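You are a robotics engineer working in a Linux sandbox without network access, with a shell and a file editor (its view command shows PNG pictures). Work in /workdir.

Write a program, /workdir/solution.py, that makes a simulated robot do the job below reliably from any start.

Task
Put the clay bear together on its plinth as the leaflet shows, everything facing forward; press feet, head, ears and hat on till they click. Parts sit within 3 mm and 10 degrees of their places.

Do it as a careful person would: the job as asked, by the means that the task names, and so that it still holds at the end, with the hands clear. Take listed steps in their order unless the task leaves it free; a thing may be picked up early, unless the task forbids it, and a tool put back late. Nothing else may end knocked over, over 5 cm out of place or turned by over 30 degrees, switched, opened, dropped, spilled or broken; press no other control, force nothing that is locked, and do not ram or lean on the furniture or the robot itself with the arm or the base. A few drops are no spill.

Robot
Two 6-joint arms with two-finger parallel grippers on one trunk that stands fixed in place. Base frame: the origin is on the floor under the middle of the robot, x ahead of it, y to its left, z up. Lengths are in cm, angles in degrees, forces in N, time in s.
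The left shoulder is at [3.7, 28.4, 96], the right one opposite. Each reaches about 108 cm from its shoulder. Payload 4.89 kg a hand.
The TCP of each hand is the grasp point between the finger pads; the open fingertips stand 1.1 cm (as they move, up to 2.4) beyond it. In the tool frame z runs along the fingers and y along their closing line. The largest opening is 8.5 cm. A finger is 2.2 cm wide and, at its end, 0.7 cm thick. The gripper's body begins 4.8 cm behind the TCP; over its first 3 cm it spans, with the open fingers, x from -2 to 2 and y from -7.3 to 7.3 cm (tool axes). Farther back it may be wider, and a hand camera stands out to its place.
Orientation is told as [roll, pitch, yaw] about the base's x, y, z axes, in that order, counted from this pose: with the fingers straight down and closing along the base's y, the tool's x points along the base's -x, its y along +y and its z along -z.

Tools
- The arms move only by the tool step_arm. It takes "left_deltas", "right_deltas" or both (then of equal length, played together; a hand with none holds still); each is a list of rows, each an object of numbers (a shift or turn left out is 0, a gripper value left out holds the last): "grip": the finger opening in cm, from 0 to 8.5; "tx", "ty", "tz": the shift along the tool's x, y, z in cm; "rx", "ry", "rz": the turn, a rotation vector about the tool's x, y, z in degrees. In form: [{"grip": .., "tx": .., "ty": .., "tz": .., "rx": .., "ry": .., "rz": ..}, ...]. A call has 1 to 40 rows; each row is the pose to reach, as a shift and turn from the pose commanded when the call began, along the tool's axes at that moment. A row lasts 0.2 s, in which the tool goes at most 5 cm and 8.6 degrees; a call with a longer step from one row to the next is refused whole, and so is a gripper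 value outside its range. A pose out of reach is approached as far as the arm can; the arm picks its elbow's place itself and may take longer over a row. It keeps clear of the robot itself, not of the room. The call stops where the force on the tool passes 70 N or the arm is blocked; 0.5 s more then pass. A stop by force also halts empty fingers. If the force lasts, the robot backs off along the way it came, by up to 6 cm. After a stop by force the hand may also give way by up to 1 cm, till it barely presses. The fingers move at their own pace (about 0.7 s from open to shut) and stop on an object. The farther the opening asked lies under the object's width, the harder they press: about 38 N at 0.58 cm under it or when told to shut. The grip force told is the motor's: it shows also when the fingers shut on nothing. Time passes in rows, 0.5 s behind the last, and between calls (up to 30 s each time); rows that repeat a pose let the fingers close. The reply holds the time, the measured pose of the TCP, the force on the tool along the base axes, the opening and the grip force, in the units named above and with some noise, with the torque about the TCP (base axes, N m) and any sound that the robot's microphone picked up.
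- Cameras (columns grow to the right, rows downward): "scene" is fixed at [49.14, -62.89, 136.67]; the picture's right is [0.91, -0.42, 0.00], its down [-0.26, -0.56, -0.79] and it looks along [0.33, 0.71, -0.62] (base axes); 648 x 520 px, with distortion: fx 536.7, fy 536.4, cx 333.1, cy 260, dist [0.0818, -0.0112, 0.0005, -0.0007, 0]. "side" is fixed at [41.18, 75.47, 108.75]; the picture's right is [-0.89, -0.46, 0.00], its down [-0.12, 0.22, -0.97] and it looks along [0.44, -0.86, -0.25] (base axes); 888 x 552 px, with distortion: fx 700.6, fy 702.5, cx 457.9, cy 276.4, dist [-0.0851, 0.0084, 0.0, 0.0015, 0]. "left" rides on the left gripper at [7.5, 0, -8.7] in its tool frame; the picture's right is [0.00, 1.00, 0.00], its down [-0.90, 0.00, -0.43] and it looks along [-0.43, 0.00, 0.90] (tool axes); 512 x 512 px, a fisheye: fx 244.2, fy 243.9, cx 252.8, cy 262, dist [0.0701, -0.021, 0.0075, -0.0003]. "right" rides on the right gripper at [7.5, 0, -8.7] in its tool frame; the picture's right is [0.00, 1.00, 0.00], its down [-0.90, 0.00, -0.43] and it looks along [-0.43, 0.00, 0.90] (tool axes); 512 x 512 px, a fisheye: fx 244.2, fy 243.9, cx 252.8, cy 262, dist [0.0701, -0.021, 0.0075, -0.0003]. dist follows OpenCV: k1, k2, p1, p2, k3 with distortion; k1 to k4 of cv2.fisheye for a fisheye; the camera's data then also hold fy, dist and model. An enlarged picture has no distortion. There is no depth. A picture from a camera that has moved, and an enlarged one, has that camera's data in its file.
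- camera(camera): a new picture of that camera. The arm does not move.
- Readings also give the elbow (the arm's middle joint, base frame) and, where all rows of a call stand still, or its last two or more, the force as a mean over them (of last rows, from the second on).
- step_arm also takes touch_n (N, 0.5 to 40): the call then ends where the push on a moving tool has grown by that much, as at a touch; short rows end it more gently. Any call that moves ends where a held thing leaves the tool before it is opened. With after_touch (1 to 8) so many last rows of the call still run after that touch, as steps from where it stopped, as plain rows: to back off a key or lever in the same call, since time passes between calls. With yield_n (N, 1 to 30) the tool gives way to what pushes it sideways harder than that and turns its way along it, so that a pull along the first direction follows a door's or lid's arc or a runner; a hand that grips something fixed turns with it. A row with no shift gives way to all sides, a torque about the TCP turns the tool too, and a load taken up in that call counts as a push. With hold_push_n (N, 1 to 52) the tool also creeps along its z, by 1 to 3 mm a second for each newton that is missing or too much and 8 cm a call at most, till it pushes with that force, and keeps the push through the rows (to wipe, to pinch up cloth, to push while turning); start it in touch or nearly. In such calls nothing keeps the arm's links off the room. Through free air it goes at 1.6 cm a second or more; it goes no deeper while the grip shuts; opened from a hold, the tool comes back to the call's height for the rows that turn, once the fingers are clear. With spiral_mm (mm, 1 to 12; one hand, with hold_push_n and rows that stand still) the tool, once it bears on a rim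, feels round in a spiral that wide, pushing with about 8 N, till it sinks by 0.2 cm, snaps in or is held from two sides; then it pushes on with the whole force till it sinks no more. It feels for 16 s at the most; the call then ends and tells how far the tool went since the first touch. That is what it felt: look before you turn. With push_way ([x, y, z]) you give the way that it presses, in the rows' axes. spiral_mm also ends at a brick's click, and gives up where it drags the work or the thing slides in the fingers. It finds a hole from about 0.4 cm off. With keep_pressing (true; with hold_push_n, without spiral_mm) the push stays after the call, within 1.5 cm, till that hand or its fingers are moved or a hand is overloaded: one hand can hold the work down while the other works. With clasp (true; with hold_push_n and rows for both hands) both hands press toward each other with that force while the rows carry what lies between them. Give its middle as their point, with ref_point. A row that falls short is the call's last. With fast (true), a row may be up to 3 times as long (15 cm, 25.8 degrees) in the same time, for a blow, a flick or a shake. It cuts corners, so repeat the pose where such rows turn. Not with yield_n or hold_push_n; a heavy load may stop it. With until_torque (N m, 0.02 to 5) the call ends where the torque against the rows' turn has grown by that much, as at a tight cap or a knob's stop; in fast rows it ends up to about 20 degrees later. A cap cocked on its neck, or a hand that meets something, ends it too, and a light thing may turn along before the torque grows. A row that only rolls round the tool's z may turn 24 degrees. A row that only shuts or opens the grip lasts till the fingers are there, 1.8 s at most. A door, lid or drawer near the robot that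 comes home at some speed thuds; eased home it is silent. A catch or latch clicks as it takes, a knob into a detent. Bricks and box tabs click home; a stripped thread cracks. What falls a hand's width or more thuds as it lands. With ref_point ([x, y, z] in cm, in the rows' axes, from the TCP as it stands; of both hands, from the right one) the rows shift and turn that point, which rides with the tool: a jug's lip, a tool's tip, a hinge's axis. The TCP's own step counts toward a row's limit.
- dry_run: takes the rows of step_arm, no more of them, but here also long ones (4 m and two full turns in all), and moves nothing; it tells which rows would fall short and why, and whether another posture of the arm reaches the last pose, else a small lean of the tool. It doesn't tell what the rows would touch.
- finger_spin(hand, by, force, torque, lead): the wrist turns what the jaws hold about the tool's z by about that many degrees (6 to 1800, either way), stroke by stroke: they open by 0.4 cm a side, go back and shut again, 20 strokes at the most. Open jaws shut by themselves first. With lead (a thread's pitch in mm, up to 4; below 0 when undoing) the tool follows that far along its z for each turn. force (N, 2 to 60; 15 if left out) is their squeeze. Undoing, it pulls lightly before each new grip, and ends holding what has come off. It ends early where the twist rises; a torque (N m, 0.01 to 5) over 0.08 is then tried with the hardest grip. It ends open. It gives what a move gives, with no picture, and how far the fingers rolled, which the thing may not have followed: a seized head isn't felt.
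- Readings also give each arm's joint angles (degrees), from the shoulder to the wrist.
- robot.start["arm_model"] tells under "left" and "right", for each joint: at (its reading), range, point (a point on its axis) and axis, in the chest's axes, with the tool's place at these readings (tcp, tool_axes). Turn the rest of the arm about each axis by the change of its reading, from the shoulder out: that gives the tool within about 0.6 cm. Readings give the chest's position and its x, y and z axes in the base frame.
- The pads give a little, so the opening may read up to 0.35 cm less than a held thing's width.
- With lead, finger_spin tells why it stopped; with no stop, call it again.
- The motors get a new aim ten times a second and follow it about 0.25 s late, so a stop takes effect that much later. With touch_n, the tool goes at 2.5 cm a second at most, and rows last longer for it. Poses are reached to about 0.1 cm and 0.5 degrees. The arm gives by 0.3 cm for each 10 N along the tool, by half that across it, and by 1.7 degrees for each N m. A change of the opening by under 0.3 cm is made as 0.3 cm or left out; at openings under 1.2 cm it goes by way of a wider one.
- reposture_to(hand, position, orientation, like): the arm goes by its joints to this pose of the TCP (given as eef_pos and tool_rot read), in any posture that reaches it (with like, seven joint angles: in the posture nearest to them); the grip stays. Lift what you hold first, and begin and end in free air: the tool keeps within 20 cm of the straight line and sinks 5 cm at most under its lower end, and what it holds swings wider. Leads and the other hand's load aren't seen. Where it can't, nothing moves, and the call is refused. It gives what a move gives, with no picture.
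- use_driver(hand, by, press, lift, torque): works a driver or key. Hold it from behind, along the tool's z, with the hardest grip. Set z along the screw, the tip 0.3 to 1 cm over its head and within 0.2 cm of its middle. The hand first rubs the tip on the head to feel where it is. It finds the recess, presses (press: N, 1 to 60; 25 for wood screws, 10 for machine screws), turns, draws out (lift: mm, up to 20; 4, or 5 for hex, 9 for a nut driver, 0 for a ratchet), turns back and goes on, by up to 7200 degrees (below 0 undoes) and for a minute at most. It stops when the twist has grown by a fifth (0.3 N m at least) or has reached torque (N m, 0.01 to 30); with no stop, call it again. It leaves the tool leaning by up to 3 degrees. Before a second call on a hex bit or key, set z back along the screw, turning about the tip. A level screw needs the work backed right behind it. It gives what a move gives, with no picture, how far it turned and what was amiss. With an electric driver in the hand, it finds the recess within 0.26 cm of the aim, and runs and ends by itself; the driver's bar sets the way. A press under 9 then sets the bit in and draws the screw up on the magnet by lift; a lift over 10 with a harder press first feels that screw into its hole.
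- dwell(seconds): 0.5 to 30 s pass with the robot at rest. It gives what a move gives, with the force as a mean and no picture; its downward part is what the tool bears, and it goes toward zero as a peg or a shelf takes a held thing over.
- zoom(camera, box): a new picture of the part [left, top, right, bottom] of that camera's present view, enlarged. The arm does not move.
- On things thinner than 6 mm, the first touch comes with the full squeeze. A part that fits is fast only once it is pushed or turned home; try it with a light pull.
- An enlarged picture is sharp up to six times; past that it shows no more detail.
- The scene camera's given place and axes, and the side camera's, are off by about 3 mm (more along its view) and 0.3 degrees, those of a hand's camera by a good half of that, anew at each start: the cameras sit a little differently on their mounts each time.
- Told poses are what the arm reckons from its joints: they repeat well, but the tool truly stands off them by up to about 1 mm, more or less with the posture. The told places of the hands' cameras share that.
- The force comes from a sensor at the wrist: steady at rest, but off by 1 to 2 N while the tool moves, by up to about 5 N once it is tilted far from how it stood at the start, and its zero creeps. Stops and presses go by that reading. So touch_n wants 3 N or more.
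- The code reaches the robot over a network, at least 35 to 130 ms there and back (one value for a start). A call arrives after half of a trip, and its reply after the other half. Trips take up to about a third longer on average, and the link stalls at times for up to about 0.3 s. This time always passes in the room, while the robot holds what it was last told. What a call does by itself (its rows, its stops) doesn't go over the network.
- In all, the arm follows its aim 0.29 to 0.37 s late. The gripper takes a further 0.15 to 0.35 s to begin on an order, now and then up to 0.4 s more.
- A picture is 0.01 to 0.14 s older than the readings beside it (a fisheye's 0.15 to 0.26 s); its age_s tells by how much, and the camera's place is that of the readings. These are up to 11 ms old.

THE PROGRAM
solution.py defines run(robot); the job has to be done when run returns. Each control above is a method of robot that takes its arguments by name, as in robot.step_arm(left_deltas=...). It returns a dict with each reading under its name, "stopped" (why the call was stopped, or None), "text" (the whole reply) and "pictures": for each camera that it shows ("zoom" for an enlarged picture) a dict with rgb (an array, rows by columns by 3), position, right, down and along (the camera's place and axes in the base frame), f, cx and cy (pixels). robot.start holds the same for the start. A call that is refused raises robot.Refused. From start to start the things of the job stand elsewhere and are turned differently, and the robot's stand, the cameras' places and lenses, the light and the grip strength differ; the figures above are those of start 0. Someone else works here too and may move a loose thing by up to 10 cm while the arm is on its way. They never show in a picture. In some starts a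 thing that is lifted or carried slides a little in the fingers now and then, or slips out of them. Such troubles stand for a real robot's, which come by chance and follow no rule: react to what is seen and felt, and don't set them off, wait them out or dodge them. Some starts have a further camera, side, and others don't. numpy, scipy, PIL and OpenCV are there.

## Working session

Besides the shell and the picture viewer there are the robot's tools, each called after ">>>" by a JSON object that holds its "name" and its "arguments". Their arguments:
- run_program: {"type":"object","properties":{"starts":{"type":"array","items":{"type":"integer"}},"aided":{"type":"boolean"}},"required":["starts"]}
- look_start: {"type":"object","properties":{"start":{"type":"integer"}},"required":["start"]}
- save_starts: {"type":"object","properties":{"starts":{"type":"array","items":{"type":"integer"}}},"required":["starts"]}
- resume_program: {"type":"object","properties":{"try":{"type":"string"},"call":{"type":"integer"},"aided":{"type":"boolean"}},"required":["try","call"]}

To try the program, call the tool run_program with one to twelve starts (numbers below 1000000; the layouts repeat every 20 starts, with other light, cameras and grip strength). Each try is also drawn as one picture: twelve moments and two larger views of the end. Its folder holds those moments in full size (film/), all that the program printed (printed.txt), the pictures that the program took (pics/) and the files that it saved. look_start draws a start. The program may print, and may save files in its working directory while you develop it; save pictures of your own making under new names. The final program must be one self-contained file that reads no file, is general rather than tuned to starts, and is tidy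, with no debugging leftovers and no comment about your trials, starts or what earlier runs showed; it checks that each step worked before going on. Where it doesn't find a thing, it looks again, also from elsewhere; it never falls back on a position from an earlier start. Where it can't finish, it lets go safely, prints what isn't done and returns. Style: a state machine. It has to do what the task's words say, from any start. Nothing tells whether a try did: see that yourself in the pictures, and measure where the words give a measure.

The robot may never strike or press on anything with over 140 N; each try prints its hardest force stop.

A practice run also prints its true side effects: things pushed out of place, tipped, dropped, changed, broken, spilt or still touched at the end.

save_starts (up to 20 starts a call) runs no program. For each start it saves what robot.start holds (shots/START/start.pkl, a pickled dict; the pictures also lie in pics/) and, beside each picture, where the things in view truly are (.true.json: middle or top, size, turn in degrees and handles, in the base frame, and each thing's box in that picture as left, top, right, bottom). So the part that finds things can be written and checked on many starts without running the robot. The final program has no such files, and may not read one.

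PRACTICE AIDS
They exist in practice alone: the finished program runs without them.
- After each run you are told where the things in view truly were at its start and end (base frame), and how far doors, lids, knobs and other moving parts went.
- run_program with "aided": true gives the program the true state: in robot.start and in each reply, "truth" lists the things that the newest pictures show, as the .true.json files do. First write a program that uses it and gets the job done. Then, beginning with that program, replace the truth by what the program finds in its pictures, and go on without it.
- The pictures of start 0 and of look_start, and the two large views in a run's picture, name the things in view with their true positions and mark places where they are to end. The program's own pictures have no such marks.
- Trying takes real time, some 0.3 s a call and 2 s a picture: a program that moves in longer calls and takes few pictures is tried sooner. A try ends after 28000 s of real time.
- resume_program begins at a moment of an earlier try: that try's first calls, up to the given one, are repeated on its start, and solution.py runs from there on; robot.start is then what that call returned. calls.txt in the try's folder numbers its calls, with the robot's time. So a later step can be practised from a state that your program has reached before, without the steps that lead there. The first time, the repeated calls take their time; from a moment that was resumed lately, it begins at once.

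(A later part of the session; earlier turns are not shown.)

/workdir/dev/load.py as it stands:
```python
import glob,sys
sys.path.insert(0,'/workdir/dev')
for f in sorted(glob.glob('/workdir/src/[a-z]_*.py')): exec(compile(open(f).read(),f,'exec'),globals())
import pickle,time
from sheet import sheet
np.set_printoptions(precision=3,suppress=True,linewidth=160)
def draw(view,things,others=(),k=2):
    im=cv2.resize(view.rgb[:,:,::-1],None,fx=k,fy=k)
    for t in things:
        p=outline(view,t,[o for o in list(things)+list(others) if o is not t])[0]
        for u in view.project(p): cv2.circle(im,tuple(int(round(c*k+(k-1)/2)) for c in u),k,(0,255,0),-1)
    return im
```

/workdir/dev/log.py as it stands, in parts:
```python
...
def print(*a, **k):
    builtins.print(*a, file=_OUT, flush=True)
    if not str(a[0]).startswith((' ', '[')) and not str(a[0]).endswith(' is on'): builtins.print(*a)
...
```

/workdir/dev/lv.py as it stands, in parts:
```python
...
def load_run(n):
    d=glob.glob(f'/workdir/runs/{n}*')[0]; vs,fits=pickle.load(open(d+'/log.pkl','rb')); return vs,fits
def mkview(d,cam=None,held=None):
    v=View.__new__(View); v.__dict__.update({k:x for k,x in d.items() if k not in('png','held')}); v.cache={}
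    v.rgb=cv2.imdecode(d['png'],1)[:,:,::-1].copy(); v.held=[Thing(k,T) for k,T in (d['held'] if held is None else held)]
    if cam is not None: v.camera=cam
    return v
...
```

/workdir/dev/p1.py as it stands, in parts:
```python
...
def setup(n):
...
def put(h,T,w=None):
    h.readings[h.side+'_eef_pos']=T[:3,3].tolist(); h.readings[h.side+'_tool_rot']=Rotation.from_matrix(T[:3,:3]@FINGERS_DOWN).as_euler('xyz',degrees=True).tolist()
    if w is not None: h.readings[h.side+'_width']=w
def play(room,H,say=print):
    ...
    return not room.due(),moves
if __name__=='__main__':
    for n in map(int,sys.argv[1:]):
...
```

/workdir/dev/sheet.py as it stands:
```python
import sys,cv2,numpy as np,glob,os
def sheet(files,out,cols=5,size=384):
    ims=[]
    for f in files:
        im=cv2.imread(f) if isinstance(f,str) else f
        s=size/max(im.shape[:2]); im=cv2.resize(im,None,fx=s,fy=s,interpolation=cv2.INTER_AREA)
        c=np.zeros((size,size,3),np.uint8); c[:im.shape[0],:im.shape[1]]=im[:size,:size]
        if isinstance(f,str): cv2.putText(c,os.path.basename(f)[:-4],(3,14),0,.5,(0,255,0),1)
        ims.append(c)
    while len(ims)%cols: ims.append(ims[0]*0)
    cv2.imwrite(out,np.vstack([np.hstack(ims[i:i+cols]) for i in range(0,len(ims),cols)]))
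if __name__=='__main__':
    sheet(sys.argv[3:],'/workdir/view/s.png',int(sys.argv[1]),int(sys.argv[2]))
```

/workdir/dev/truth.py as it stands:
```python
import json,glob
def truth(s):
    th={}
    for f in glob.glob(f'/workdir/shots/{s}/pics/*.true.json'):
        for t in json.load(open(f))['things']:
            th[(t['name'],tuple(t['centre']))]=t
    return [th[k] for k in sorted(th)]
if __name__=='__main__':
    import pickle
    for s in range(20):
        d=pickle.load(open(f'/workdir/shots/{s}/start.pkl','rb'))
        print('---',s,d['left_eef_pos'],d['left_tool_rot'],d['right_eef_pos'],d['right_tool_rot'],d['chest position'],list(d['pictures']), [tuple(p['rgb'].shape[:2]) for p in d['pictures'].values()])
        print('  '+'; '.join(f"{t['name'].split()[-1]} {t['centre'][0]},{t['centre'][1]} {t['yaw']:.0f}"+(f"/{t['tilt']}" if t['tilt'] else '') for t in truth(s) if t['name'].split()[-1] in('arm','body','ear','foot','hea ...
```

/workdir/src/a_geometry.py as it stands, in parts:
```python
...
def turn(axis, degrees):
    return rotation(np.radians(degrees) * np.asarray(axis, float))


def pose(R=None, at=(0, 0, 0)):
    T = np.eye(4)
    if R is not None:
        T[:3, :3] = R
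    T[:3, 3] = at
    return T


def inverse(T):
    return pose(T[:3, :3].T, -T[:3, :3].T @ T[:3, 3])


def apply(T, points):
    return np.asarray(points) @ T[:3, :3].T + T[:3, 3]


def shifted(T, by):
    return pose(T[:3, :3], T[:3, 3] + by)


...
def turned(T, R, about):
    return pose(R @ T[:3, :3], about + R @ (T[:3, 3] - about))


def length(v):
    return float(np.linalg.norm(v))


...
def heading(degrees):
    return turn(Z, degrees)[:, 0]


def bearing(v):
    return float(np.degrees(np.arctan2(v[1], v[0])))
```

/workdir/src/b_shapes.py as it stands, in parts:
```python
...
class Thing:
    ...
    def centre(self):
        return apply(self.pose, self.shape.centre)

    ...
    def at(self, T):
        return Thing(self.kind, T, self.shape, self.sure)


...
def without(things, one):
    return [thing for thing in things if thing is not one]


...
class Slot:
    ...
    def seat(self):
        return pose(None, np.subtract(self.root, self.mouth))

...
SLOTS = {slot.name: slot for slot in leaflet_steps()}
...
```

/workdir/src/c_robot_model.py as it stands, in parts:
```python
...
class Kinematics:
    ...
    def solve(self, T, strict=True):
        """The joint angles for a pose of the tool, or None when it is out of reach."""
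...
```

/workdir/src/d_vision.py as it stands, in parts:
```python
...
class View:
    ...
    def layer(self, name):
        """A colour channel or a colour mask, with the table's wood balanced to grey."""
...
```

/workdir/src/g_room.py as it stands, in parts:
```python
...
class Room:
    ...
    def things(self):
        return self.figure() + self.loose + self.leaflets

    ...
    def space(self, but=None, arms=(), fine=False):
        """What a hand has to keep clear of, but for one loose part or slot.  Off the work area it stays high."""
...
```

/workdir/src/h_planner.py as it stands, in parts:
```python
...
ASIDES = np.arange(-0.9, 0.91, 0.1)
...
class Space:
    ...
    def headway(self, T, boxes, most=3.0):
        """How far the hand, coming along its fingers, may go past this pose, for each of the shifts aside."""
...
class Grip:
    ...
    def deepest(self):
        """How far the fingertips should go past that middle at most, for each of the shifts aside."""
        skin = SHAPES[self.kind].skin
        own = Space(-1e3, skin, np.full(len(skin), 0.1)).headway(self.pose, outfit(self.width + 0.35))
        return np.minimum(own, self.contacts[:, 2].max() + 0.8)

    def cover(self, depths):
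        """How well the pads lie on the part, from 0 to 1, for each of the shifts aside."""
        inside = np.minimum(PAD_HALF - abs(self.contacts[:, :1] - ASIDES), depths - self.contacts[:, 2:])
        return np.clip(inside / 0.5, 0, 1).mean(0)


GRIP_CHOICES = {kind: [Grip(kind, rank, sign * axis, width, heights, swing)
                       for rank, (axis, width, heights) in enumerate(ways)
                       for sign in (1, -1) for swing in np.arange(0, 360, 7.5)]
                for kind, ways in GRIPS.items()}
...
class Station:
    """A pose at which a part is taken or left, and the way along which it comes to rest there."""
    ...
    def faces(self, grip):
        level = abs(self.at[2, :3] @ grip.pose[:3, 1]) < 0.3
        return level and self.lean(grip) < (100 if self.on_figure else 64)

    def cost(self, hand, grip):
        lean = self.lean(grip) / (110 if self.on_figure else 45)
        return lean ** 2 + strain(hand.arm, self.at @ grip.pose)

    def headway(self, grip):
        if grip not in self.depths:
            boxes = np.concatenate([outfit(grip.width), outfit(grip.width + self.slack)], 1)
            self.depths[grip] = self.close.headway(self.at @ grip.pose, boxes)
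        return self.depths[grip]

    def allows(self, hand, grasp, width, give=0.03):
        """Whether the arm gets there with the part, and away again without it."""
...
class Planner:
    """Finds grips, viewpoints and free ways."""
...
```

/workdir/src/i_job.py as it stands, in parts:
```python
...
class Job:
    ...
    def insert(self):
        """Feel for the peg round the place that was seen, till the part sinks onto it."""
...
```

View /workdir/runs/012_start25/film/08_239s.png

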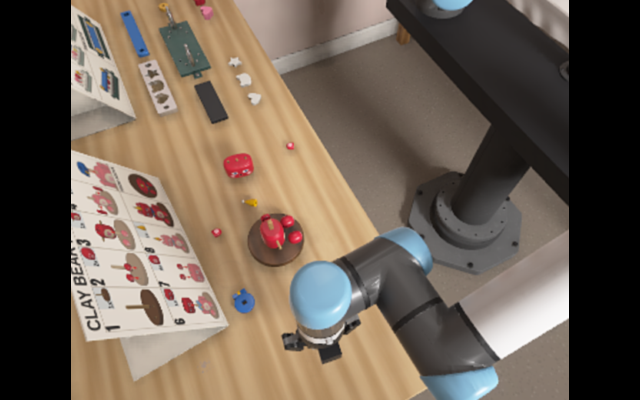

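```bash
cd /workdir; cat > dev/p2.py <<'EOF'
exec(open('/workdir/dev/p1.py').read().split("if __name__")[0])
room,H=setup(5)
for s in list(SLOTS.values())[:5]:
    room.mounted[s.name]=inverse(room.plinth.pose)@room.seat(s); 
room.loose=[p for p in room.loose if p.kind not in('foot','body','arm')]
part=[p for p in room.loose if p.kind=='collar'][0]; print(part.centre,bearing(part.pose[:3,0]))
P=Planner(room,H); space=room.space(but=part,fine=True); src=Station(part.pose,space)
for g in GRIP_CHOICES['collar']:
    if src.faces(g):
        d=np.minimum(g.deepest(),src.headway(g)); c=g.cover(d); b=c.argmax(); gr=g.pose@pose(None,(ASIDES[b],0,d[b])); T=part.pose@gr
        print(np.round(T[:3,2],2),np.round(T[:3,0],2),'cost',[round(src.cost(h,g),1) for h in H],'cover',round(c[b],2),'allows',[src.allows(h,gr,g.width) for h in H], H[0].arm.solve(T,strict=False).round())
EOF
python3 dev/p2.py; grep -n "collar" runs/007_start5/log.txt | head -20 | cut -c1-160; python3 -c "
import sys; sys.path.insert(0,'dev')
from truth import truth
for s in range(20):
    print(s,[(t['centre'][:2],t['yaw']) for t in truth(s) if 'collar' in t['name']], [t['centre'][:2] for t in truth(s) if 'plinth' in t['name']])
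"
```

```text
[93.5  15.8  73.95] 8.0
[ 0.  0. -1.] [-0.14  0.99  0.  ] cost [np.float64(0.8), inf] cover 0.0 allows [False, False] [  9.  77.  16.  93.  90. -73.]
[-0.02  0.13 -0.99] [-0.14  0.98  0.13] cost [inf, inf] cover 0.0 allows [False, False] [ 11.  85.   0.  82.  97. -71.]
[-0.04  0.26 -0.97] [-0.13  0.96  0.26] cost [inf, inf] cover 0.0 allows [False, False] [ 13.  84.   0.  79. 104. -68.]
[-0.05  0.38 -0.92] [-0.13  0.91  0.38] cost [inf, inf] cover 0.0 allows [False, False] [ 15.  85.   0.  75. 111. -65.]
[-0.07  0.5  -0.87] [-0.12  0.86  0.5 ] cost [inf, inf] cover 0.0 allows [False, False] [ 18.  85.   0.  71. 117. -61.]
[-0.08  0.6  -0.79] [-0.11  0.79  0.61] cost [inf, inf] cover 0.0 allows [False, False] [ 20.  85.   0.  65. 122. -56.]
[-0.1   0.7  -0.71] [-0.1   0.7   0.71] cost [inf, inf] cover 0.0 allows [False, False] [ 22.  85.   0.  58. 128. -50.]
[-0.11  0.79 -0.61] [-0.08  0.6   0.79] cost [inf, inf] cover 0.0 allows [False, False] [ 25.  86.   0.  51. 132. -43.]
[-0.12  0.86 -0.5 ] [-0.07  0.5   0.87] cost [inf, inf] cover 0.0 allows [False, False] [ 26.  88.   0.  43. 136. -36.]
[ 0.12 -0.86 -0.5 ] [-0.07  0.5  -0.87] cost [np.float64(2.5), inf] cover 0.0 allows [False, False] [-10.  68.  54. 118.  30. -94.]
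[ 0.11 -0.79 -0.61] [-0.08  0.6  -0.79] cost [np.float64(1.7), inf] cover 0.0 allows [True, False] [ -6.  69.  51. 123.  38. -87.]
[ 0.1  -0.7  -0.71] [-0.1   0.7  -0.71] cost [1.0, inf] cover 0.0 allows [True, False] [ -4.  68.  50. 121.  45. -85.]
[ 0.08 -0.6  -0.79] [-0.11  0.79 -0.61] cost [0.7, inf] cover 0.0 allows [True, False] [ -3.  67.  48. 119.  53. -83.]
[ 0.07 -0.5  -0.87] [-0.12  0.86 -0.5 ] cost [np.float64(0.4), inf] cover 0.0 allows [True, False] [ -1.  66.  45. 116.  60. -82.]
[ 0.05 -0.38 -0.92] [-0.13  0.91 -0.38] cost [np.float64(0.4), inf] cover 0.0 allows [True, False] [  2.  67.  41. 112.  68. -80.]
[ 0.04 -0.26 -0.97] [-0.13  0.96 -0.26] cost [np.float64(0.4), inf] cover 0.0 allows [True, False] [  4.  69.  35. 107.  75. -78.]
[ 0.02 -0.13 -0.99] [-0.14  0.98 -0.13] cost [np.float64(0.5), inf] cover 0.0 allows [True, False] [  6.  72.  28. 102.  83. -76.]
[ 0.  0. -1.] [ 0.14 -0.99  0.  ] cost [np.float64(0.8), inf] cover 0.0 allows [True, False] [  7.  74.  23.  97.  90. 105.]
[ 0.02 -0.13 -0.99] [ 0.14 -0.98  0.13] cost [np.float64(0.5), inf] cover 0.0 allows [True, False] [  5.  70.  32. 104.  83. 103.]
[ 0.04 -0.26 -0.97] [ 0.13 -0.96  0.26] cost [np.float64(0.4), inf] cover 0.0 allows [True, False] [  3.  68.  38. 109.  75. 101.]
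[ 0.05 -0.38 -0.92] [ 0.13 -0.91  0.38] cost [np.float64(0.4), inf] cover 0.0 allows [True, False] [  0.  67.  43. 113.  68.  99.]
[ 0.07 -0.5  -0.87] [ 0.12 -0.86  0.5 ] cost [np.float64(0.4), inf] cover 0.0 allows [True, False] [ -2.  66.  47. 117.  60.  97.]
[ 0.08 -0.6  -0.79] [ 0.11 -0.79  0.61] cost [0.7, inf] cover 0.0 allows [True, False] [ -3.  67.  49. 120.  53.  96.]
[ 0.1  -0.7  -0.71] [ 0.1  -0.7   0.71] cost [1.0, inf] cover 0.0 allows [True, False] [ -5.  68.  51. 122.  45.  94.]
[ 0.11 -0.79 -0.61] [ 0.08 -0.6   0.79] cost [np.float64(1.7), inf] cover 0.0 allows [True, False] [ -7.  69.  52. 123.  38.  91.]
[ 0.12 -0.86 -0.5 ] [ 0.07 -0.5   0.87] cost [np.float64(2.5), inf] cover 0.0 allows [False, False] [ -9.  71.  53. 122.  30.  88.]
[-0.12  0.86 -0.5 ] [ 0.07 -0.5  -0.87] cost [inf, inf] cover 0.0 allows [False, False] [ 26.  87.   0.  43. 136. 143.]
[-0.11  0.79 -0.61] [ 0.08 -0.6  -0.79] cost [inf, inf] cover 0.0 allows [False, False] [ 23.  86.   0.  52. 133. 135.]
[-0.1   0.7  -0.71] [ 0.1  -0.7  -0.71] cost [inf, inf] cover 0.0 allows [False, False] [ 21.  85.   0.  59. 128. 128.]
[-0.08  0.6  -0.79] [ 0.11 -0.79 -0.61] cost [inf, inf] cover 0.0 allows [False, False] [ 19.  85.   0.  66. 123. 122.]
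[-0.07  0.5  -0.87] [ 0.12 -0.86 -0.5 ] cost [inf, inf] cover 0.0 allows [False, False] [ 16.  85.   0.  71. 117. 118.]
[-0.05  0.38 -0.92] [ 0.13 -0.91 -0.38] cost [inf, inf] cover 0.0 allows [False, False] [ 14.  85.   0.  76. 111. 114.]
[-0.04  0.26 -0.97] [ 0.13 -0.96 -0.26] cost [inf, inf] cover 0.0 allows [False, False] [ 12.  85.   0.  79. 104. 111.]
[-0.02  0.13 -0.99] [ 0.14 -0.98 -0.13] cost [inf, inf] cover 0.0 allows [False, False] [ 10.  85.   0.  82.  97. 108.]
0 [([88.0, -15.6], 78.0)] [[81.8, -4.0]]
1 [([49.2, -1.3], 64.0)] [[66.8, -4.0]]
2 [([77.5, -17.8], 143.0)] []
3 [([54.6, -26.3], 36.0)] [[71.8, 1.0]]
4 [([68.9, -38.3], 36.0)] [[71.8, -4.0]]
5 [([93.5, 15.8], 8.0)] [[81.8, 6.0]]
6 [([77.7, -17.0], -20.0)] [[76.8, -4.0]]
7 [([74.3, 29.7], -100.0)] []
8 [([71.6, -42.8], 18.0)] [[76.8, -9.0]]
9 [([50.4, -20.1], 131.0)] [[66.8, 1.0]]
10 [([69.0, -29.1], 144.0)] [[71.8, -4.0]]
11 [([69.3, -11.9], -105.0)] [[71.8, 11.0]]
12 [([72.6, -26.0], -136.0)] [[71.8, -9.0]]
13 [([61.1, -24.2], 154.0)] [[71.8, 6.0]]
14 [([70.4, -7.8], 59.0)] [[81.8, -4.0]]
15 [([77.9, -19.0], 48.0)] [[71.8, -4.0]]
16 [([50.1, 4.8], 174.0)] [[66.8, 6.0]]
17 [([88.8, -19.1], -53.0)] [[76.8, 1.0]]
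18 [([82.8, -24.0], 125.0)] []
19 [([65.0, -15.8], 23.0)] [[76.8, -4.0]]grep: runs/007_start5/log.txt: No such file or directory
```

```bash
cd /workdir; cat > dev/p3.py <<'EOF'
# random shifts: does every part still get a plan?
exec(open('/workdir/dev/p1.py').read().split("if __name__")[0])
BASE={}
def case(seed):
    rng=np.random.default_rng(seed); n=seed%20
    if n not in BASE: BASE[n]=setup(n)
    room,H=copy.deepcopy(BASE[n][0]),BASE[n][1]
    for h in H: put(h,h.rest,8.5); h.held=None
    kinds=['foot','body','arm','collar','head','ear','hat']; k=kinds[rng.integers(7)]
    for s in SLOTS.values():
        if s.kind==k: break
        room.mounted[s.name]=inverse(room.plinth.pose)@room.seat(s)
    room.loose=[p for p in room.loose if kinds.index(p.kind)>=kinds.index(k)]
    mine=[p for p in room.loose if p.kind==k]
    if not mine: return None
    part=mine[rng.integers(len(mine))]; T0=part.pose
    others=np.vstack([apply(t.pose,t.shape.sparse) for t in without(room.things(),part)])
    for _ in range(100):
        part.pose=shifted(turned(T0,turn(Z,rng.uniform(-45,45)),part.at(T0).centre),heading(rng.uniform(0,360))*rng.uniform(4,10))
        c=part.centre
        if cdist(apply(part.pose,part.shape.sparse)[:,:2],others[:,:2]).min()>1.5 and length((c-room.plinth.centre)[:2])>8 and c[0]>room.plinth.centre[0]-24 and c[0]<room.plinth.centre[0]+17: break
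    return room,H,part,k
def until(room,H,k,say):
    due=room.due; room.due=lambda:[s for s in due() if s.kind==k]
    return play(room,H,say)
if __name__=='__main__':
    for seed in eval(sys.argv[1]):
        c=case(seed)
        if not c: continue
        room,H,part,k=c; out=[]; desc=f"seed {seed} {k} at {part.centre[:2].round(1)} yaw {bearing(part.pose[:3,0]):.0f} plinth {room.plinth.centre[:2].round(1)}"
        ok,moves=until(room,H,k,lambda *a: out.append(' '.join(map(str,a))))
        bad=not ok or any('FAIL' in o or 'CANT' in o for o in out) or moves>{'ear':4,'foot':3,'arm':3}.get(k,2)
        print(('BAD ' if bad else 'ok  ')+desc,moves,flush=True)
        if bad or len(sys.argv)>2: print('\n'.join(o[:150] for o in out),flush=True)
EOF
python3 - <<'EOF'
import sys; sys.path.insert(0,'/workdir/dev'); from ed import F
F('b').rep("collar=[(X, 4.2, (0.45, 0.6, 0.75))],","collar=[(heading(yaw), 4.2, (0.45, 0.6, 0.75)) for yaw in (0, 15, -15, 30, -30)],")
EOF
export OMP_NUM_THREADS=1; python3 dev/p1.py 5 | cut -c1-170; (timeout 500 python3 dev/p3.py "range(0,400,2)" > /tmp/a.txt 2>&1 & timeout 500 python3 dev/p3.py "range(1,400,2)" > /tmp/b.txt 2>&1; wait); cat /tmp/a.txt /tmp/b.txt | grep -c "^ok"; cat /tmp/a.txt /tmp/b.txt | grep -v "^ok"
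```

```text
start 5 [81.8  6. ] [([99.8, -2.2], -86)]
  left foot    left  c=0.4 w=2.6 lean 0/0 tip [0.   0.   0.15] cam_z 0.0 q [103.  90. 102.] [61. 90. 19.] rows [29, 26, 14]  0.4s 0.2s
  right foot   left  c=0.3 w=2.6 lean 0/0 tip [0.   0.   0.15] cam_z 0.0 q [ 77.  90. 128.] [66. 90. 15.] rows [29, 25, 14]  0.2s 0.2s
  body         left  c=0.0 w=4.8 lean 0/0 tip [0.  0.  2.3] cam_z 0.0 q [ 77.  90. 145.] [ 51.  90. -74.] rows [21, 39, 4]  0.2s 0.2s
  left arm     left  c=0.1 w=2.25 lean 0/0 tip [0.3 0.  1. ] cam_z 0.0 q [  85.   90. -140.] [ 45.  90. 109.] rows [20, 40, 9]  0.6s 0.2s
  right arm    left  c=0.1 w=2.25 lean 0/0 tip [-0.3  0.   1. ] cam_z 0.0 q [72. 90. 72.] [ 56.  90. -76.] rows [21, 32, 9]  0.2s 0.2s
  collar       left  c=3.3 w=4.2 lean 8/8 tip [-0.23  0.4   0.29] cam_z 0.1 q [ 39.  85. 134.] [41. 85. 44.] rows [36, 18, 6]  0.2s 0.2s
  head         right c=0.5 w=4.6 lean 23/23 tip [-0.55  0.    1.56] cam_z -0.4 q [81. 99. 21.] [ 46.  69. -71.] rows [30, 23, 4]  0.2s 0.2s
  RESTAGE ear  right c=3.4 w=1.97 lean 8/59 tip [ 0.   -0.38  1.15] cam_z 0.9 q [  89.   86. -150.] [ 106.  135. -142.] rows [17, 22, 22]  4.2s 0.0s
  left ear     right c=0.4 w=1.34 lean 15/15 tip [-0.36  0.    0.43] cam_z 0.3 q [ 83. 101. -45.] [ 42.  76. 109.] rows [27, 30, 3]  0.3s 0.2s
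  RESTAGE ear  right c=3.9 w=1.97 lean 23/44 tip [ 0.   -0.08  0.75] cam_z 0.7 q [43. 92.  5.] [ 58. 126. -50.] rows [22, 33, 33]  2.3s 0.2s
  right ear    left  c=0.2 w=1.34 lean 0/0 tip [0.   0.   0.15] cam_z 0.0 q [67. 90. 29.] [ 49.  90. -75.] rows [37, 21, 4]  0.3s 0.2s
  RESTAGE hat  right c=27.0 w=1.8 lean 3/3 tip [0.   0.71 0.94] cam_z -0.1 q [55. 91. 20.] [ 89.  88. -43.] rows [36, 20, 20]  6.0s 0.0s
  RESTAGE hat  right c=3.5 w=1.8 lean 20/59 tip [0.   0.38 1.  ] cam_z 0.9 q [ 68. 102. 144.] [111.  44. 141.] rows [31, 27, 27]  3.4s 0.1s
  hat          left  c=0.5 w=1.8 lean 0/0 tip [ 0.   -0.    0.15] cam_z 0.0 q [ 67.  90. -91.] [ 46.  90. -74.] rows [37, 13, 4]  0.3s 0.2s
372
BAD seed 4 ear at [ 87.  -18.2] yaw 63 plinth [71.8 -4. ] 5
  RESTAGE ear  right c=3.3 w=1.97 lean 8/59 tip [ 0.   -0.38  1.15] cam_z 0.9 q [118.  97.  90.] [ 104.  130. -149.] rows [27, 48, 48]  6.8s 0.0s
  left ear     right c=0.0 w=1.34 lean 0/0 tip [0.   0.   0.15] cam_z 0.0 q [ 90.  90. -55.] [ 71.  90. 108.] rows [29, 30, 3]  0.3s 0.2s
  RESTAGE ear  right c=26.6 w=1.97 lean 0/0 tip [ 0.  -0.5  0.7] cam_z -0.0 q [52. 90. 34.] [89. 90. 96.] rows [16, 20, 20]  3.3s 0.0s
  RESTAGE ear  right c=3.1 w=1.97 lean 8/59 tip [ 0.   -0.38  1.15] cam_z 0.9 q [ 92.  83. -88.] [ 104.  130. -149.] rows [30, 26, 26]  2.2s 0.0s
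  right ear    right c=0.0 w=1.34 lean 0/0 tip [0.   0.   0.15] cam_z 0.0 q [ 90.  90. -55.] [ 66.  90. 111.] rows [29, 34, 4]  0.3s 0.3s
BAD seed 20 hat at [ 87.8 -20.1] yaw -70 plinth [81.8 -4. ] 3
  RESTAGE hat  right c=27.0 w=1.8 lean 3/3 tip [0.   0.71 0.94] cam_z -0.1 q [ 58.  89. -14.] [ 87.  87. -60.] rows [32, 9, 9]  5.1s 0.0s
  RESTAGE hat  right c=3.3 w=1.8 lean 20/59 tip [0.   0.38 1.  ] cam_z 0.9 q [ 70. 105. 129.] [47. 70. 13.] rows [31, 30, 30]  2.0s 0.0s
  hat          right c=0.4 w=1.8 lean 0/0 tip [ 0.   -0.    0.15] cam_z 0.0 q [99. 90. 32.] [ 43.  90. 107.] rows [22, 17, 4]  0.2s 0.2s
BAD seed 80 hat at [ 90.1 -23.3] yaw -110 plinth [81.8 -4. ] 3
  RESTAGE hat  right c=27.0 w=1.8 lean 3/3 tip [0.   0.71 0.94] cam_z -0.1 q [53. 91. 25.] [ 81.  87. -57.] rows [33, 15, 15]  5.1s 0.0s
  RESTAGE hat  right c=3.3 w=1.8 lean 20/59 tip [0.   0.38 1.  ] cam_z 0.9 q [ 61. 105. 131.] [74. 49. 32.] rows [31, 28, 28]  2.2s 0.0s
  hat          right c=0.4 w=1.8 lean 0/0 tip [ 0.   -0.    0.15] cam_z 0.0 q [97. 90. 66.] [ 43.  90. 107.] rows [20, 15, 4]  0.2s 0.2s
BAD seed 96 ear at [82.   1.4] yaw 138 plinth [66.8  6. ] 5
  RESTAGE ear  right c=3.3 w=1.97 lean 8/59 tip [ 0.   -0.38  1.15] cam_z 0.9 q [ 103.   86. -151.] [ 108.  134. -144.] rows [26, 22, 22]  7.9s 0.0s
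  left ear     right c=0.1 w=1.34 lean 0/0 tip [0.   0.   0.15] cam_z 0.0 q [ 95.  90. -51.] [ 68.  90. 117.] rows [29, 30, 3]  0.3s 0.2s
  RESTAGE ear  right c=27.1 w=1.97 lean 8/8 tip [ 0.   -0.38  1.25] cam_z -0.1 q [ 52.  86. -28.] [101.  91.   9.] rows [27, 20, 20]  4.6s 0.0s
  RESTAGE ear  right c=3.3 w=1.97 lean 45/21 tip [0.   0.26 0.27] cam_z -0.4 q [45. 85.  5.] [ 87. 110. 108.] rows [15, 28, 28]  1.7s 0.0s
  right ear    right c=0.1 w=1.34 lean 0/0 tip [0.   0.   0.15] cam_z 0.0 q [95. 90.  9.] [ 62.  90. 120.] rows [17, 26, 4]  0.2s 0.2s
BAD seed 122 hat at [67.5 -5.4] yaw -17 plinth [76.8  1. ] 3
  RESTAGE hat  right c=27.0 w=1.8 lean 3/3 tip [0.   0.71 0.94] cam_z 0.1 q [ 88.  88. 126.] [103.  87. 121.] rows [32, 17, 17]  8.0s 0.0s
  RESTAGE hat  right c=3.2 w=1.8 lean 20/59 tip [0.   0.38 1.  ] cam_z 0.9 q [ 87. 105. 130.] [49. 69. 13.] rows [6, 30, 30]  2.0s 0.0s
  hat          right c=0.3 w=1.8 lean 0/0 tip [ 0.   -0.    0.15] cam_z 0.0 q [100.  90.  33.] [ 50.  90. 112.] rows [22, 17, 4]  0.2s 0.2s
BAD seed 220 ear at [ 71.4 -11.2] yaw 125 plinth [81.8 -4. ] 5
  RESTAGE ear  right c=3.3 w=1.97 lean 8/59 tip [ 0.   -0.38  1.15] cam_z 0.9 q [101.  97.  96.] [ 114.  126. -153.] rows [28, 50, 50]  7.3s 0.0s
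  left ear     right c=0.0 w=1.34 lean 0/0 tip [0.   0.   0.15] cam_z 0.0 q [100.  90. -60.] [ 46.  90. 106.] rows [29, 30, 3]  0.2s 0.2s
  RESTAGE ear  right c=26.4 w=1.97 lean 0/0 tip [ 0.   -0.52  1.  ] cam_z -0.0 q [ 83.  90. -20.] [100.  90. -60.] rows [30, 17, 17]  4.8s 0.0s
  RESTAGE ear  right c=3.1 w=1.97 lean 8/59 tip [ 0.   -0.38  1.15] cam_z 0.9 q [ 95.  96. 123.] [ 114.  126. -153.] rows [30, 54, 54]  1.3s 0.0s
  right ear    right c=0.0 w=1.34 lean 8/8 tip [-0.09  0.    0.29] cam_z 0.1 q [ 95.  96. -57.] [ 45.  83. 107.] rows [29, 30, 4]  0.2s 0.2s
BAD seed 306 ear at [64.1 -0.3] yaw 75 plinth [76.8 -4. ] 5
  RESTAGE ear  right c=3.3 w=1.97 lean 8/59 tip [ 0.   -0.38  1.15] cam_z 0.9 q [103.  87. -24.] [ 109.  131. -147.] rows [24, 34, 34]  8.5s 0.0s
  left ear     right c=0.0 w=1.34 lean 0/0 tip [0.   0.   0.15] cam_z 0.0 q [ 96.  90. -54.] [ 60.  90. 107.] rows [29, 30, 3]  0.2s 0.2s
  RESTAGE ear  right c=26.5 w=1.97 lean 0/0 tip [ 0.   -0.52  1.  ] cam_z -0.0 q [85. 90. 40.] [99. 90.  8.] rows [22, 17, 17]  5.3s 0.0s
  RESTAGE ear  right c=3.1 w=1.97 lean 45/21 tip [0.   0.26 0.27] cam_z -0.4 q [51. 86.  4.] [ 91. 110. 107.] rows [13, 28, 28]  1.6s 0.0s
  right ear    right c=0.0 w=1.34 lean 0/0 tip [0.   0.   0.15] cam_z 0.0 q [98. 90.  8.] [ 54.  90. 110.] rows [17, 21, 4]  0.2s 0.2s
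BAD seed 368 hat at [92.7  0.2] yaw -9 plinth [76.8 -9. ] 1
  NO PLAN hat
BAD seed 7 hat at [ 92.6 -13.6] yaw -100 plinth [81.8 11. ] 3
  RESTAGE hat  right c=27.1 w=1.8 lean 11/11 tip [0.   0.56 0.98] cam_z -0.2 q [46. 94. 21.] [ 97.  81. -54.] rows [36, 21, 21]  4.2s 0.0s
  RESTAGE hat  right c=3.8 w=1.8 lean 20/59 tip [0.   0.38 1.  ] cam_z 0.9 q [ 74. 104. 136.] [ 102.  134. -144.] rows [31, 54, 54]  1.9s 0.0s
  hat          left  c=0.9 w=1.8 lean 0/0 tip [0.   0.   0.15] cam_z 0.0 q [39. 90.  4.] [ 53.  90. 103.] rows [44, 29, 4]  0.2s 0.2s
BAD seed 45 hat at [ 84.6 -14.9] yaw -91 plinth [81.8  6. ] 3
  RESTAGE hat  right c=27.0 w=1.8 lean 3/3 tip [0.   0.71 0.94] cam_z -0.1 q [63. 91. 11.] [ 91.  88. -41.] rows [33, 20, 20]  5.9s 0.0s
  RESTAGE hat  right c=3.5 w=1.8 lean 20/59 tip [0.   0.38 1.  ] cam_z 0.9 q [ 69. 101. 146.] [111.  44. 141.] rows [31, 27, 27]  3.4s 0.1s
  hat          left  c=0.5 w=1.8 lean 0/0 tip [ 0.   -0.    0.15] cam_z 0.0 q [ 67.  90. -91.] [ 46.  90. -74.] rows [37, 13, 4]  0.3s 0.2s
BAD seed 217 ear at [82.7  9.3] yaw -53 plinth [76.8  1. ] 5
  RESTAGE ear  right c=3.5 w=1.97 lean 8/59 tip [ 0.   -0.38  1.15] cam_z 0.9 q [  90.   86. -145.] [  76.  128. -152.] rows [30, 22, 22]  8.8s 0.1s
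  right ear    left  c=0.1 w=1.34 lean 0/0 tip [0.   0.   0.15] cam_z 0.0 q [ 97.  90. 101.] [ 56.  90. -71.] rows [29, 34, 4]  0.2s 0.2s
  RESTAGE ear  left  c=26.5 w=1.97 lean 0/0 tip [ 0.   -0.52  1.  ] cam_z -0.0 q [  55.   90. -129.] [95. 90.  9.] rows [19, 33, 33]  6.7s 0.1s
  RESTAGE ear  left  c=3.3 w=1.97 lean 45/21 tip [0.   0.26 0.27] cam_z -0.4 q [44. 85.  5.] [100.  69. -90.] rows [14, 28, 28]  2.0s 0.0s
  left ear     left  c=0.0 w=1.34 lean 0/0 tip [0.   0.   0.15] cam_z 0.0 q [95. 90.  9.] [ 50.  90. -68.] rows [17, 26, 3]  0.2s 0.3s
BAD seed 225 hat at [89.2 -6.1] yaw -100 plinth [81.8  6. ] 3
  RESTAGE hat  right c=27.1 w=1.8 lean 11/11 tip [0.   0.56 0.98] cam_z 0.2 q [  47.   95. -154.] [102.  82. 127.] rows [37, 55, 55]  5.2s 0.1s
  RESTAGE hat  right c=3.6 w=1.8 lean 20/59 tip [0.   0.38 1.  ] cam_z 0.9 q [ 80. 104. 137.] [ 106.  135. -142.] rows [8, 54, 54]  2.2s 0.0s
  hat          left  c=0.7 w=1.8 lean 0/0 tip [0.   0.   0.15] cam_z 0.0 q [48. 90.  5.] [ 46.  90. 106.] rows [43, 29, 4]  0.2s 0.2s
BAD seed 245 hat at [87.3 -3. ] yaw -97 plinth [81.8  6. ] 3
  RESTAGE hat  right c=27.3 w=1.8 lean 3/3 tip [0.   0.65 1.24] cam_z -0.1 q [37. 91. 24.] [ 97.  88. -51.] rows [38, 23, 23]  5.8s 0.1s
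  RESTAGE hat  right c=3.6 w=1.8 lean 20/59 tip [0.   0.38 1.  ] cam_z 0.9 q [ 80. 104. 137.] [ 106.  135. -142.] rows [31, 54, 54]  2.3s 0.0s
  hat          left  c=0.7 w=1.8 lean 0/0 tip [0.   0.   0.15] cam_z 0.0 q [48. 90.  5.] [ 46.  90. 106.] rows [43, 29, 4]  0.2s 0.2s
BAD seed 287 hat at [ 97.8 -10.5] yaw -110 plinth [81.8 11. ] 3
  RESTAGE hat  right c=28.1 w=1.8 lean 18/18 tip [0.   0.33 1.4 ] cam_z 0.3 q [  25.  100. -148.] [62. 73. 66.] rows [38, 46, 46]  3.6s 0.0s
  RESTAGE hat  right c=3.5 w=1.8 lean 20/59 tip [0.   0.38 1.  ] cam_z 0.9 q [ 68. 109.  78.] [109.  44. 141.] rows [8, 28, 28]  2.9s 0.0s
  hat          left  c=0.5 w=1.8 lean 0/0 tip [ 0.   -0.    0.15] cam_z 0.0 q [ 65.  90. -92.] [ 53.  90. -77.] rows [38, 14, 4]  0.3s 0.2s
BAD seed 299 ear at [ 93.6 -34.6] yaw 87 plinth [76.8 -4. ] 5
  RESTAGE ear  left  c=3.3 w=1.97 lean 45/21 tip [0.   0.26 0.27] cam_z -0.4 q [ 87. 133. -69.] [ 98.  69. -85.] rows [33, 22, 22]  5.8s 0.0s
  right ear    left  c=0.0 w=1.34 lean 0/0 tip [0.   0.   0.15] cam_z 0.0 q [92. 90. 13.] [ 48.  90. -68.] rows [17, 20, 4]  0.2s 0.2s
  RESTAGE ear  right c=26.7 w=1.97 lean 0/0 tip [ 0.   -0.52  1.  ] cam_z -0.0 q [39. 90. -1.] [ 99.  90. -88.] rows [32, 25, 25]  2.6s 0.0s
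  RESTAGE ear  right c=3.1 w=1.97 lean 8/59 tip [ 0.   -0.38  1.15] cam_z 0.9 q [98. 97. 96.] [ 113.  128. -151.] rows [30, 50, 50]  1.7s 0.0s
  left ear     right c=0.0 w=1.34 lean 0/0 tip [0.   0.   0.15] cam_z 0.0 q [100.  90. -58.] [ 60.  90. 107.] rows [29, 30, 3]  0.2s 0.2s
BAD seed 307 hat at [ 86.5 -16.2] yaw -120 plinth [81.8 11. ] 3
  RESTAGE hat  right c=27.0 w=1.8 lean 3/3 tip [0.   0.71 0.94] cam_z 0.1 q [  57.   92. -140.] [ 92.  88. 128.] rows [34, 52, 52]  4.0s 0.0s
  RESTAGE hat  right c=3.8 w=1.8 lean 20/59 tip [0.   0.38 1.  ] cam_z 0.9 q [ 74. 104. 136.] [ 102.  134. -144.] rows [6, 54, 54]  1.7s 0.0s
  hat          left  c=0.9 w=1.8 lean 0/0 tip [0.   0.   0.15] cam_z 0.0 q [39. 90.  4.] [ 53.  90. 103.] rows [44, 29, 4]  0.2s 0.2s
BAD seed 361 ear at [ 66.9 -15.1] yaw 51 plinth [66.8 -4. ] 5
  RESTAGE ear  right c=3.3 w=1.97 lean 8/59 tip [ 0.   -0.38  1.15] cam_z 0.9 q [  91.   84. -131.] [ 113.  131. -148.] rows [27, 25, 25]  9.4s 0.1s
  left ear     right c=0.0 w=1.34 lean 0/0 tip [0.   0.   0.15] cam_z 0.0 q [100.  90. -55.] [ 81.  90. 110.] rows [29, 30, 3]  0.3s 0.2s
  RESTAGE ear  left  c=26.6 w=1.97 lean 0/0 tip [ 0.   -0.52  0.7 ] cam_z -0.0 q [  86.   90. -141.] [95. 90. 42.] rows [30, 32, 32]  6.3s 0.1s
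  RESTAGE ear  left  c=3.1 w=1.97 lean 45/21 tip [0.   0.26 0.27] cam_z -0.4 q [62. 67. 25.] [101.  69. -86.] rows [11, 31, 31]  2.3s 0.0s
  right ear    left  c=0.0 w=1.34 lean 0/0 tip [0.   0.   0.15] cam_z 0.0 q [95. 90. 12.] [ 71.  90. -65.] rows [17, 24, 4]  0.2s 0.2s
BAD seed 367 ear at [ 72.5 -34.6] yaw -43 plinth [81.8 11. ] 5
  RESTAGE ear  right c=3.3 w=1.97 lean 8/59 tip [ 0.   -0.38  1.15] cam_z 0.9 q [ 48.  84. -53.] [106.  47. 145.] rows [37, 42, 42]  7.0s 0.0s
  left ear     left  c=0.2 w=1.34 lean 0/0 tip [-0.    0.    0.15] cam_z 0.0 q [71. 90. -4.] [ 50.  90. 104.] rows [36, 25, 4]  0.2s 0.2s
  RESTAGE ear  right c=27.7 w=1.97 lean 15/15 tip [ 0.   -0.24  1.58] cam_z -0.3 q [ 84. 101. 132.] [100.  93.  10.] rows [33, 31, 31]  4.2s 0.0s
  RESTAGE ear  right c=3.8 w=1.97 lean 38/29 tip [0.   0.18 0.38] cam_z -0.5 q [45. 85.  6.] [ 77. 117. 112.] rows [16, 28, 28]  1.1s 0.0s
  right ear    left  c=0.4 w=1.34 lean 8/8 tip [0.09 0.   0.29] cam_z 0.1 q [  48.   94. -145.] [59. 83. 99.] rows [43, 53, 3]  0.1s 0.2s
```

```bash
cd /workdir; grep -n "no hat\|identify yellow\|^\[survey\|^\[examine\|^\[recover" runs/012_start21/log.txt | cut -c1-150 | head -50; ls runs/012_start21/pics | head -20; grep -n "did not shut" -B12 runs/012_start25/log.txt | cut -c1-200
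```

```text
1:[survey] real 0s
16:    identify yellow [51.6, -10.0, 74.7] v[7] -> ('hat', False, [51.3, -9.3, 74.6], [-0.0, 1.0, 0.0], 7)
23:    identify yellow [69.8, -1.5, 74.7] v[17, 18] -> None
24:    identify yellow [51.1, -2.4, 74.7] v[] -> None
43:    identify yellow [51.3, -9.3, 74.6] v[7] -> None
47:    identify yellow [69.8, -1.5, 74.7] v[17, 18] -> None
48:    identify yellow [51.1, -2.4, 74.7] v[] -> None
50:[examine] real 65s
51:    identify yellow [69.8, -1.5, 74.7] v[17, 18] -> None
52:[examine] real 65s
54:    identify yellow [51.1, -2.4, 74.7] v[25] -> None
55:[examine] real 71s
57:    identify yellow [51.3, -9.3, 74.6] v[7, 26] -> None
58:[examine] real 74s
61:[examine] real 78s
64:[examine] real 82s
68:[examine] real 91s
71:[examine] real 94s
557:choose: no hat in sight
558:[recover] real 807s
561:[survey] real 811s
574:    identify yellow [51.5, -10.2, 74.4] v[119] -> None
575:[examine] real 825s
578:    identify yellow [51.5, -10.2, 74.4] v[119, 120] -> None
579:[examine] real 831s
581:choose: no hat in sight
582:[recover] real 831s
583:[survey] real 831s
596:    identify yellow [51.5, -10.3, 74.4] v[125, 126] -> ('hat', True, [51.4, -9.3, 74.1], [-0.0, 1.0, 0.2], 7)
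597:[examine] real 846s
000_left.json
000_left.png
000_right.json
000_right.png
000_scene.json
000_scene.png
000_side.json
000_side.png
003_left.json
003_left.png
004_right.json
004_right.png
005_zoom.json
005_zoom.png
007_zoom.json
007_zoom.png
008_zoom.json
008_zoom.png
009_zoom.json
009_zoom.png
47-    l 18 rows  t=53.1 p=[64.0, 33.29, 86.55] F=[-0.7, -0.6, -0.2] w=8.53 sq=0.0  
48-    identify red [66.2, 27.2, 74.5] v[8, 31] -> ('foot', True, [66.3, 27.2, 74.5], [0.0, -0.0, -1.0], 11)
49-[examine] real 80s
50-[choose] real 80s
51-  PLAN left foot left from [77.8, 20.3, 74.5] cost 0.3 w 2.6 lean 0/0 tip [0.0, 0.0, 0.15]
52-[approach] real 81s
53-    l 24 rows  t=59.2 p=[75.36, 24.39, 83.09] F=[-0.3, 0.3, 0.0] w=3.64 sq=0.0  
54-    l 12 rows  t=62.3 p=[77.81, 20.31, 82.02] F=[0.0, 0.6, 0.8] w=3.64 sq=0.2  
55-    #15 approach foot v[32] a=0.66 d=[0.08, 0.09, -0.0] r=[-0.0, -0.0, -0.3] yaw 30.8 ERR [0.13, 0.06, -0.04] y31t0
56-[grasp] real 87s
57-    l 15 rows {'touch_n': 4} t=66.6 p=[77.89, 20.38, 76.04] F=[0.3, 0.4, 0.5] w=3.64 sq=0.0  
58-    l 1 rows  t=68.1 p=[77.89, 20.38, 76.04] F=[0.2, 0.2, 0.1] w=0.0 sq=27.7  
59:grasp: the fingers did not shut on the foot
```

```bash
cd /workdir; cat dev/lv.py dev/mv.py | head -50; cat > dev/h1.py <<'EOF'
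exec(open('/workdir/dev/lv.py').read())
V,Fs=load_run('012_start21')
ims=[]
for i in (7,26,119,120,125,126):
    v=mkview(V[i]); ims.append(np.hstack([cv2.resize(v.rgb[:,:,::-1],(300,300)),cv2.resize(np.dstack([v.layer('is yellow')*255]*3).astype(np.uint8),(300,300))]))
cv2.imwrite('/workdir/view/s.png',np.vstack([np.hstack(ims[i:i+2]) for i in (0,2,4)]))
EOF
python3 dev/h1.py
```

```text
# helpers to load a run's log
exec(open('/workdir/dev/load.py').read())
def load_run(n):
    d=glob.glob(f'/workdir/runs/{n}*')[0]; vs,fits=pickle.load(open(d+'/log.pkl','rb')); return vs,fits
def mkview(d,cam=None,held=None):
    v=View.__new__(View); v.__dict__.update({k:x for k,x in d.items() if k not in('png','held')}); v.cache={}
    v.rgb=cv2.imdecode(d['png'],1)[:,:,::-1].copy(); v.held=[Thing(k,T) for k,T in (d['held'] if held is None else held)]
    if cam is not None: v.camera=cam
    return v
def show_fits(vs,fits,ids,cols=3,size=500):
    fs=[]
    for i in ids:
        f=fits[i]; v=mkview(vs[f['views'][-1]],f['cams'][-1],f['held'][-1]); t=Thing(f['kind'],f['end'])
        R=[Thing(k,f['end']@inverse(f['start'])@T) for k,T in f['riders']]
        im=draw(v,[t]+R,[Thing(k,T) for k,T in f['others']],k=1); cv2.putText(im,f"#{i} {f['kind']} a={f['a']:.2f}",(5,25),0,0.8,(255,255,0),2)
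        cv2.imwrite(f'/workdir/view/_f{i}.png',im); fs.append(f'/workdir/view/_f{i}.png')
    import subprocess; subprocess.run(['python3','/workdir/dev/sheet.py',str(cols),str(size)]+fs)
if __name__=='__main__' and len(sys.argv)>2 and sys.argv[0].endswith('lv.py'):
    vs,fits=load_run(sys.argv[1]); show_fits(vs,fits,[int(a) for a in sys.argv[2:]])
# mv.py RUN:FIT ...  draws fits of several runs
exec(open('/workdir/dev/lv.py').read().split("if __name__")[0])
import subprocess
fs=[]; L={}
for a in sys.argv[1:]:
    r,i=a.split(':'); i=int(i); vs,fits=L.setdefault(r,None) or load_run(r); L[r]=(vs,fits)
    f=fits[i]; v=mkview(vs[f['views'][-1]],f['cams'][-1],f['held'][-1]); t=Thing(f['kind'],f['end'])
    R=[Thing(k,f['end']@inverse(f['start'])@T) for k,T in f['riders']]
    im=draw(v,[t]+R,[Thing(k,T) for k,T in f['others']],k=1); cv2.putText(im,f"{r[-2:]}#{i} {f['who']} {f['kind']} {f['a']:.2f}",(5,50),0,0.8,(255,255,0),2)
    fs.append(f'/workdir/view/_g{len(fs)}.png'); cv2.imwrite(fs[-1],im)
subprocess.run(['python3','/workdir/dev/sheet.py',str(min(4,len(fs)) if len(fs)!=6 else 3),'400']+fs)
```

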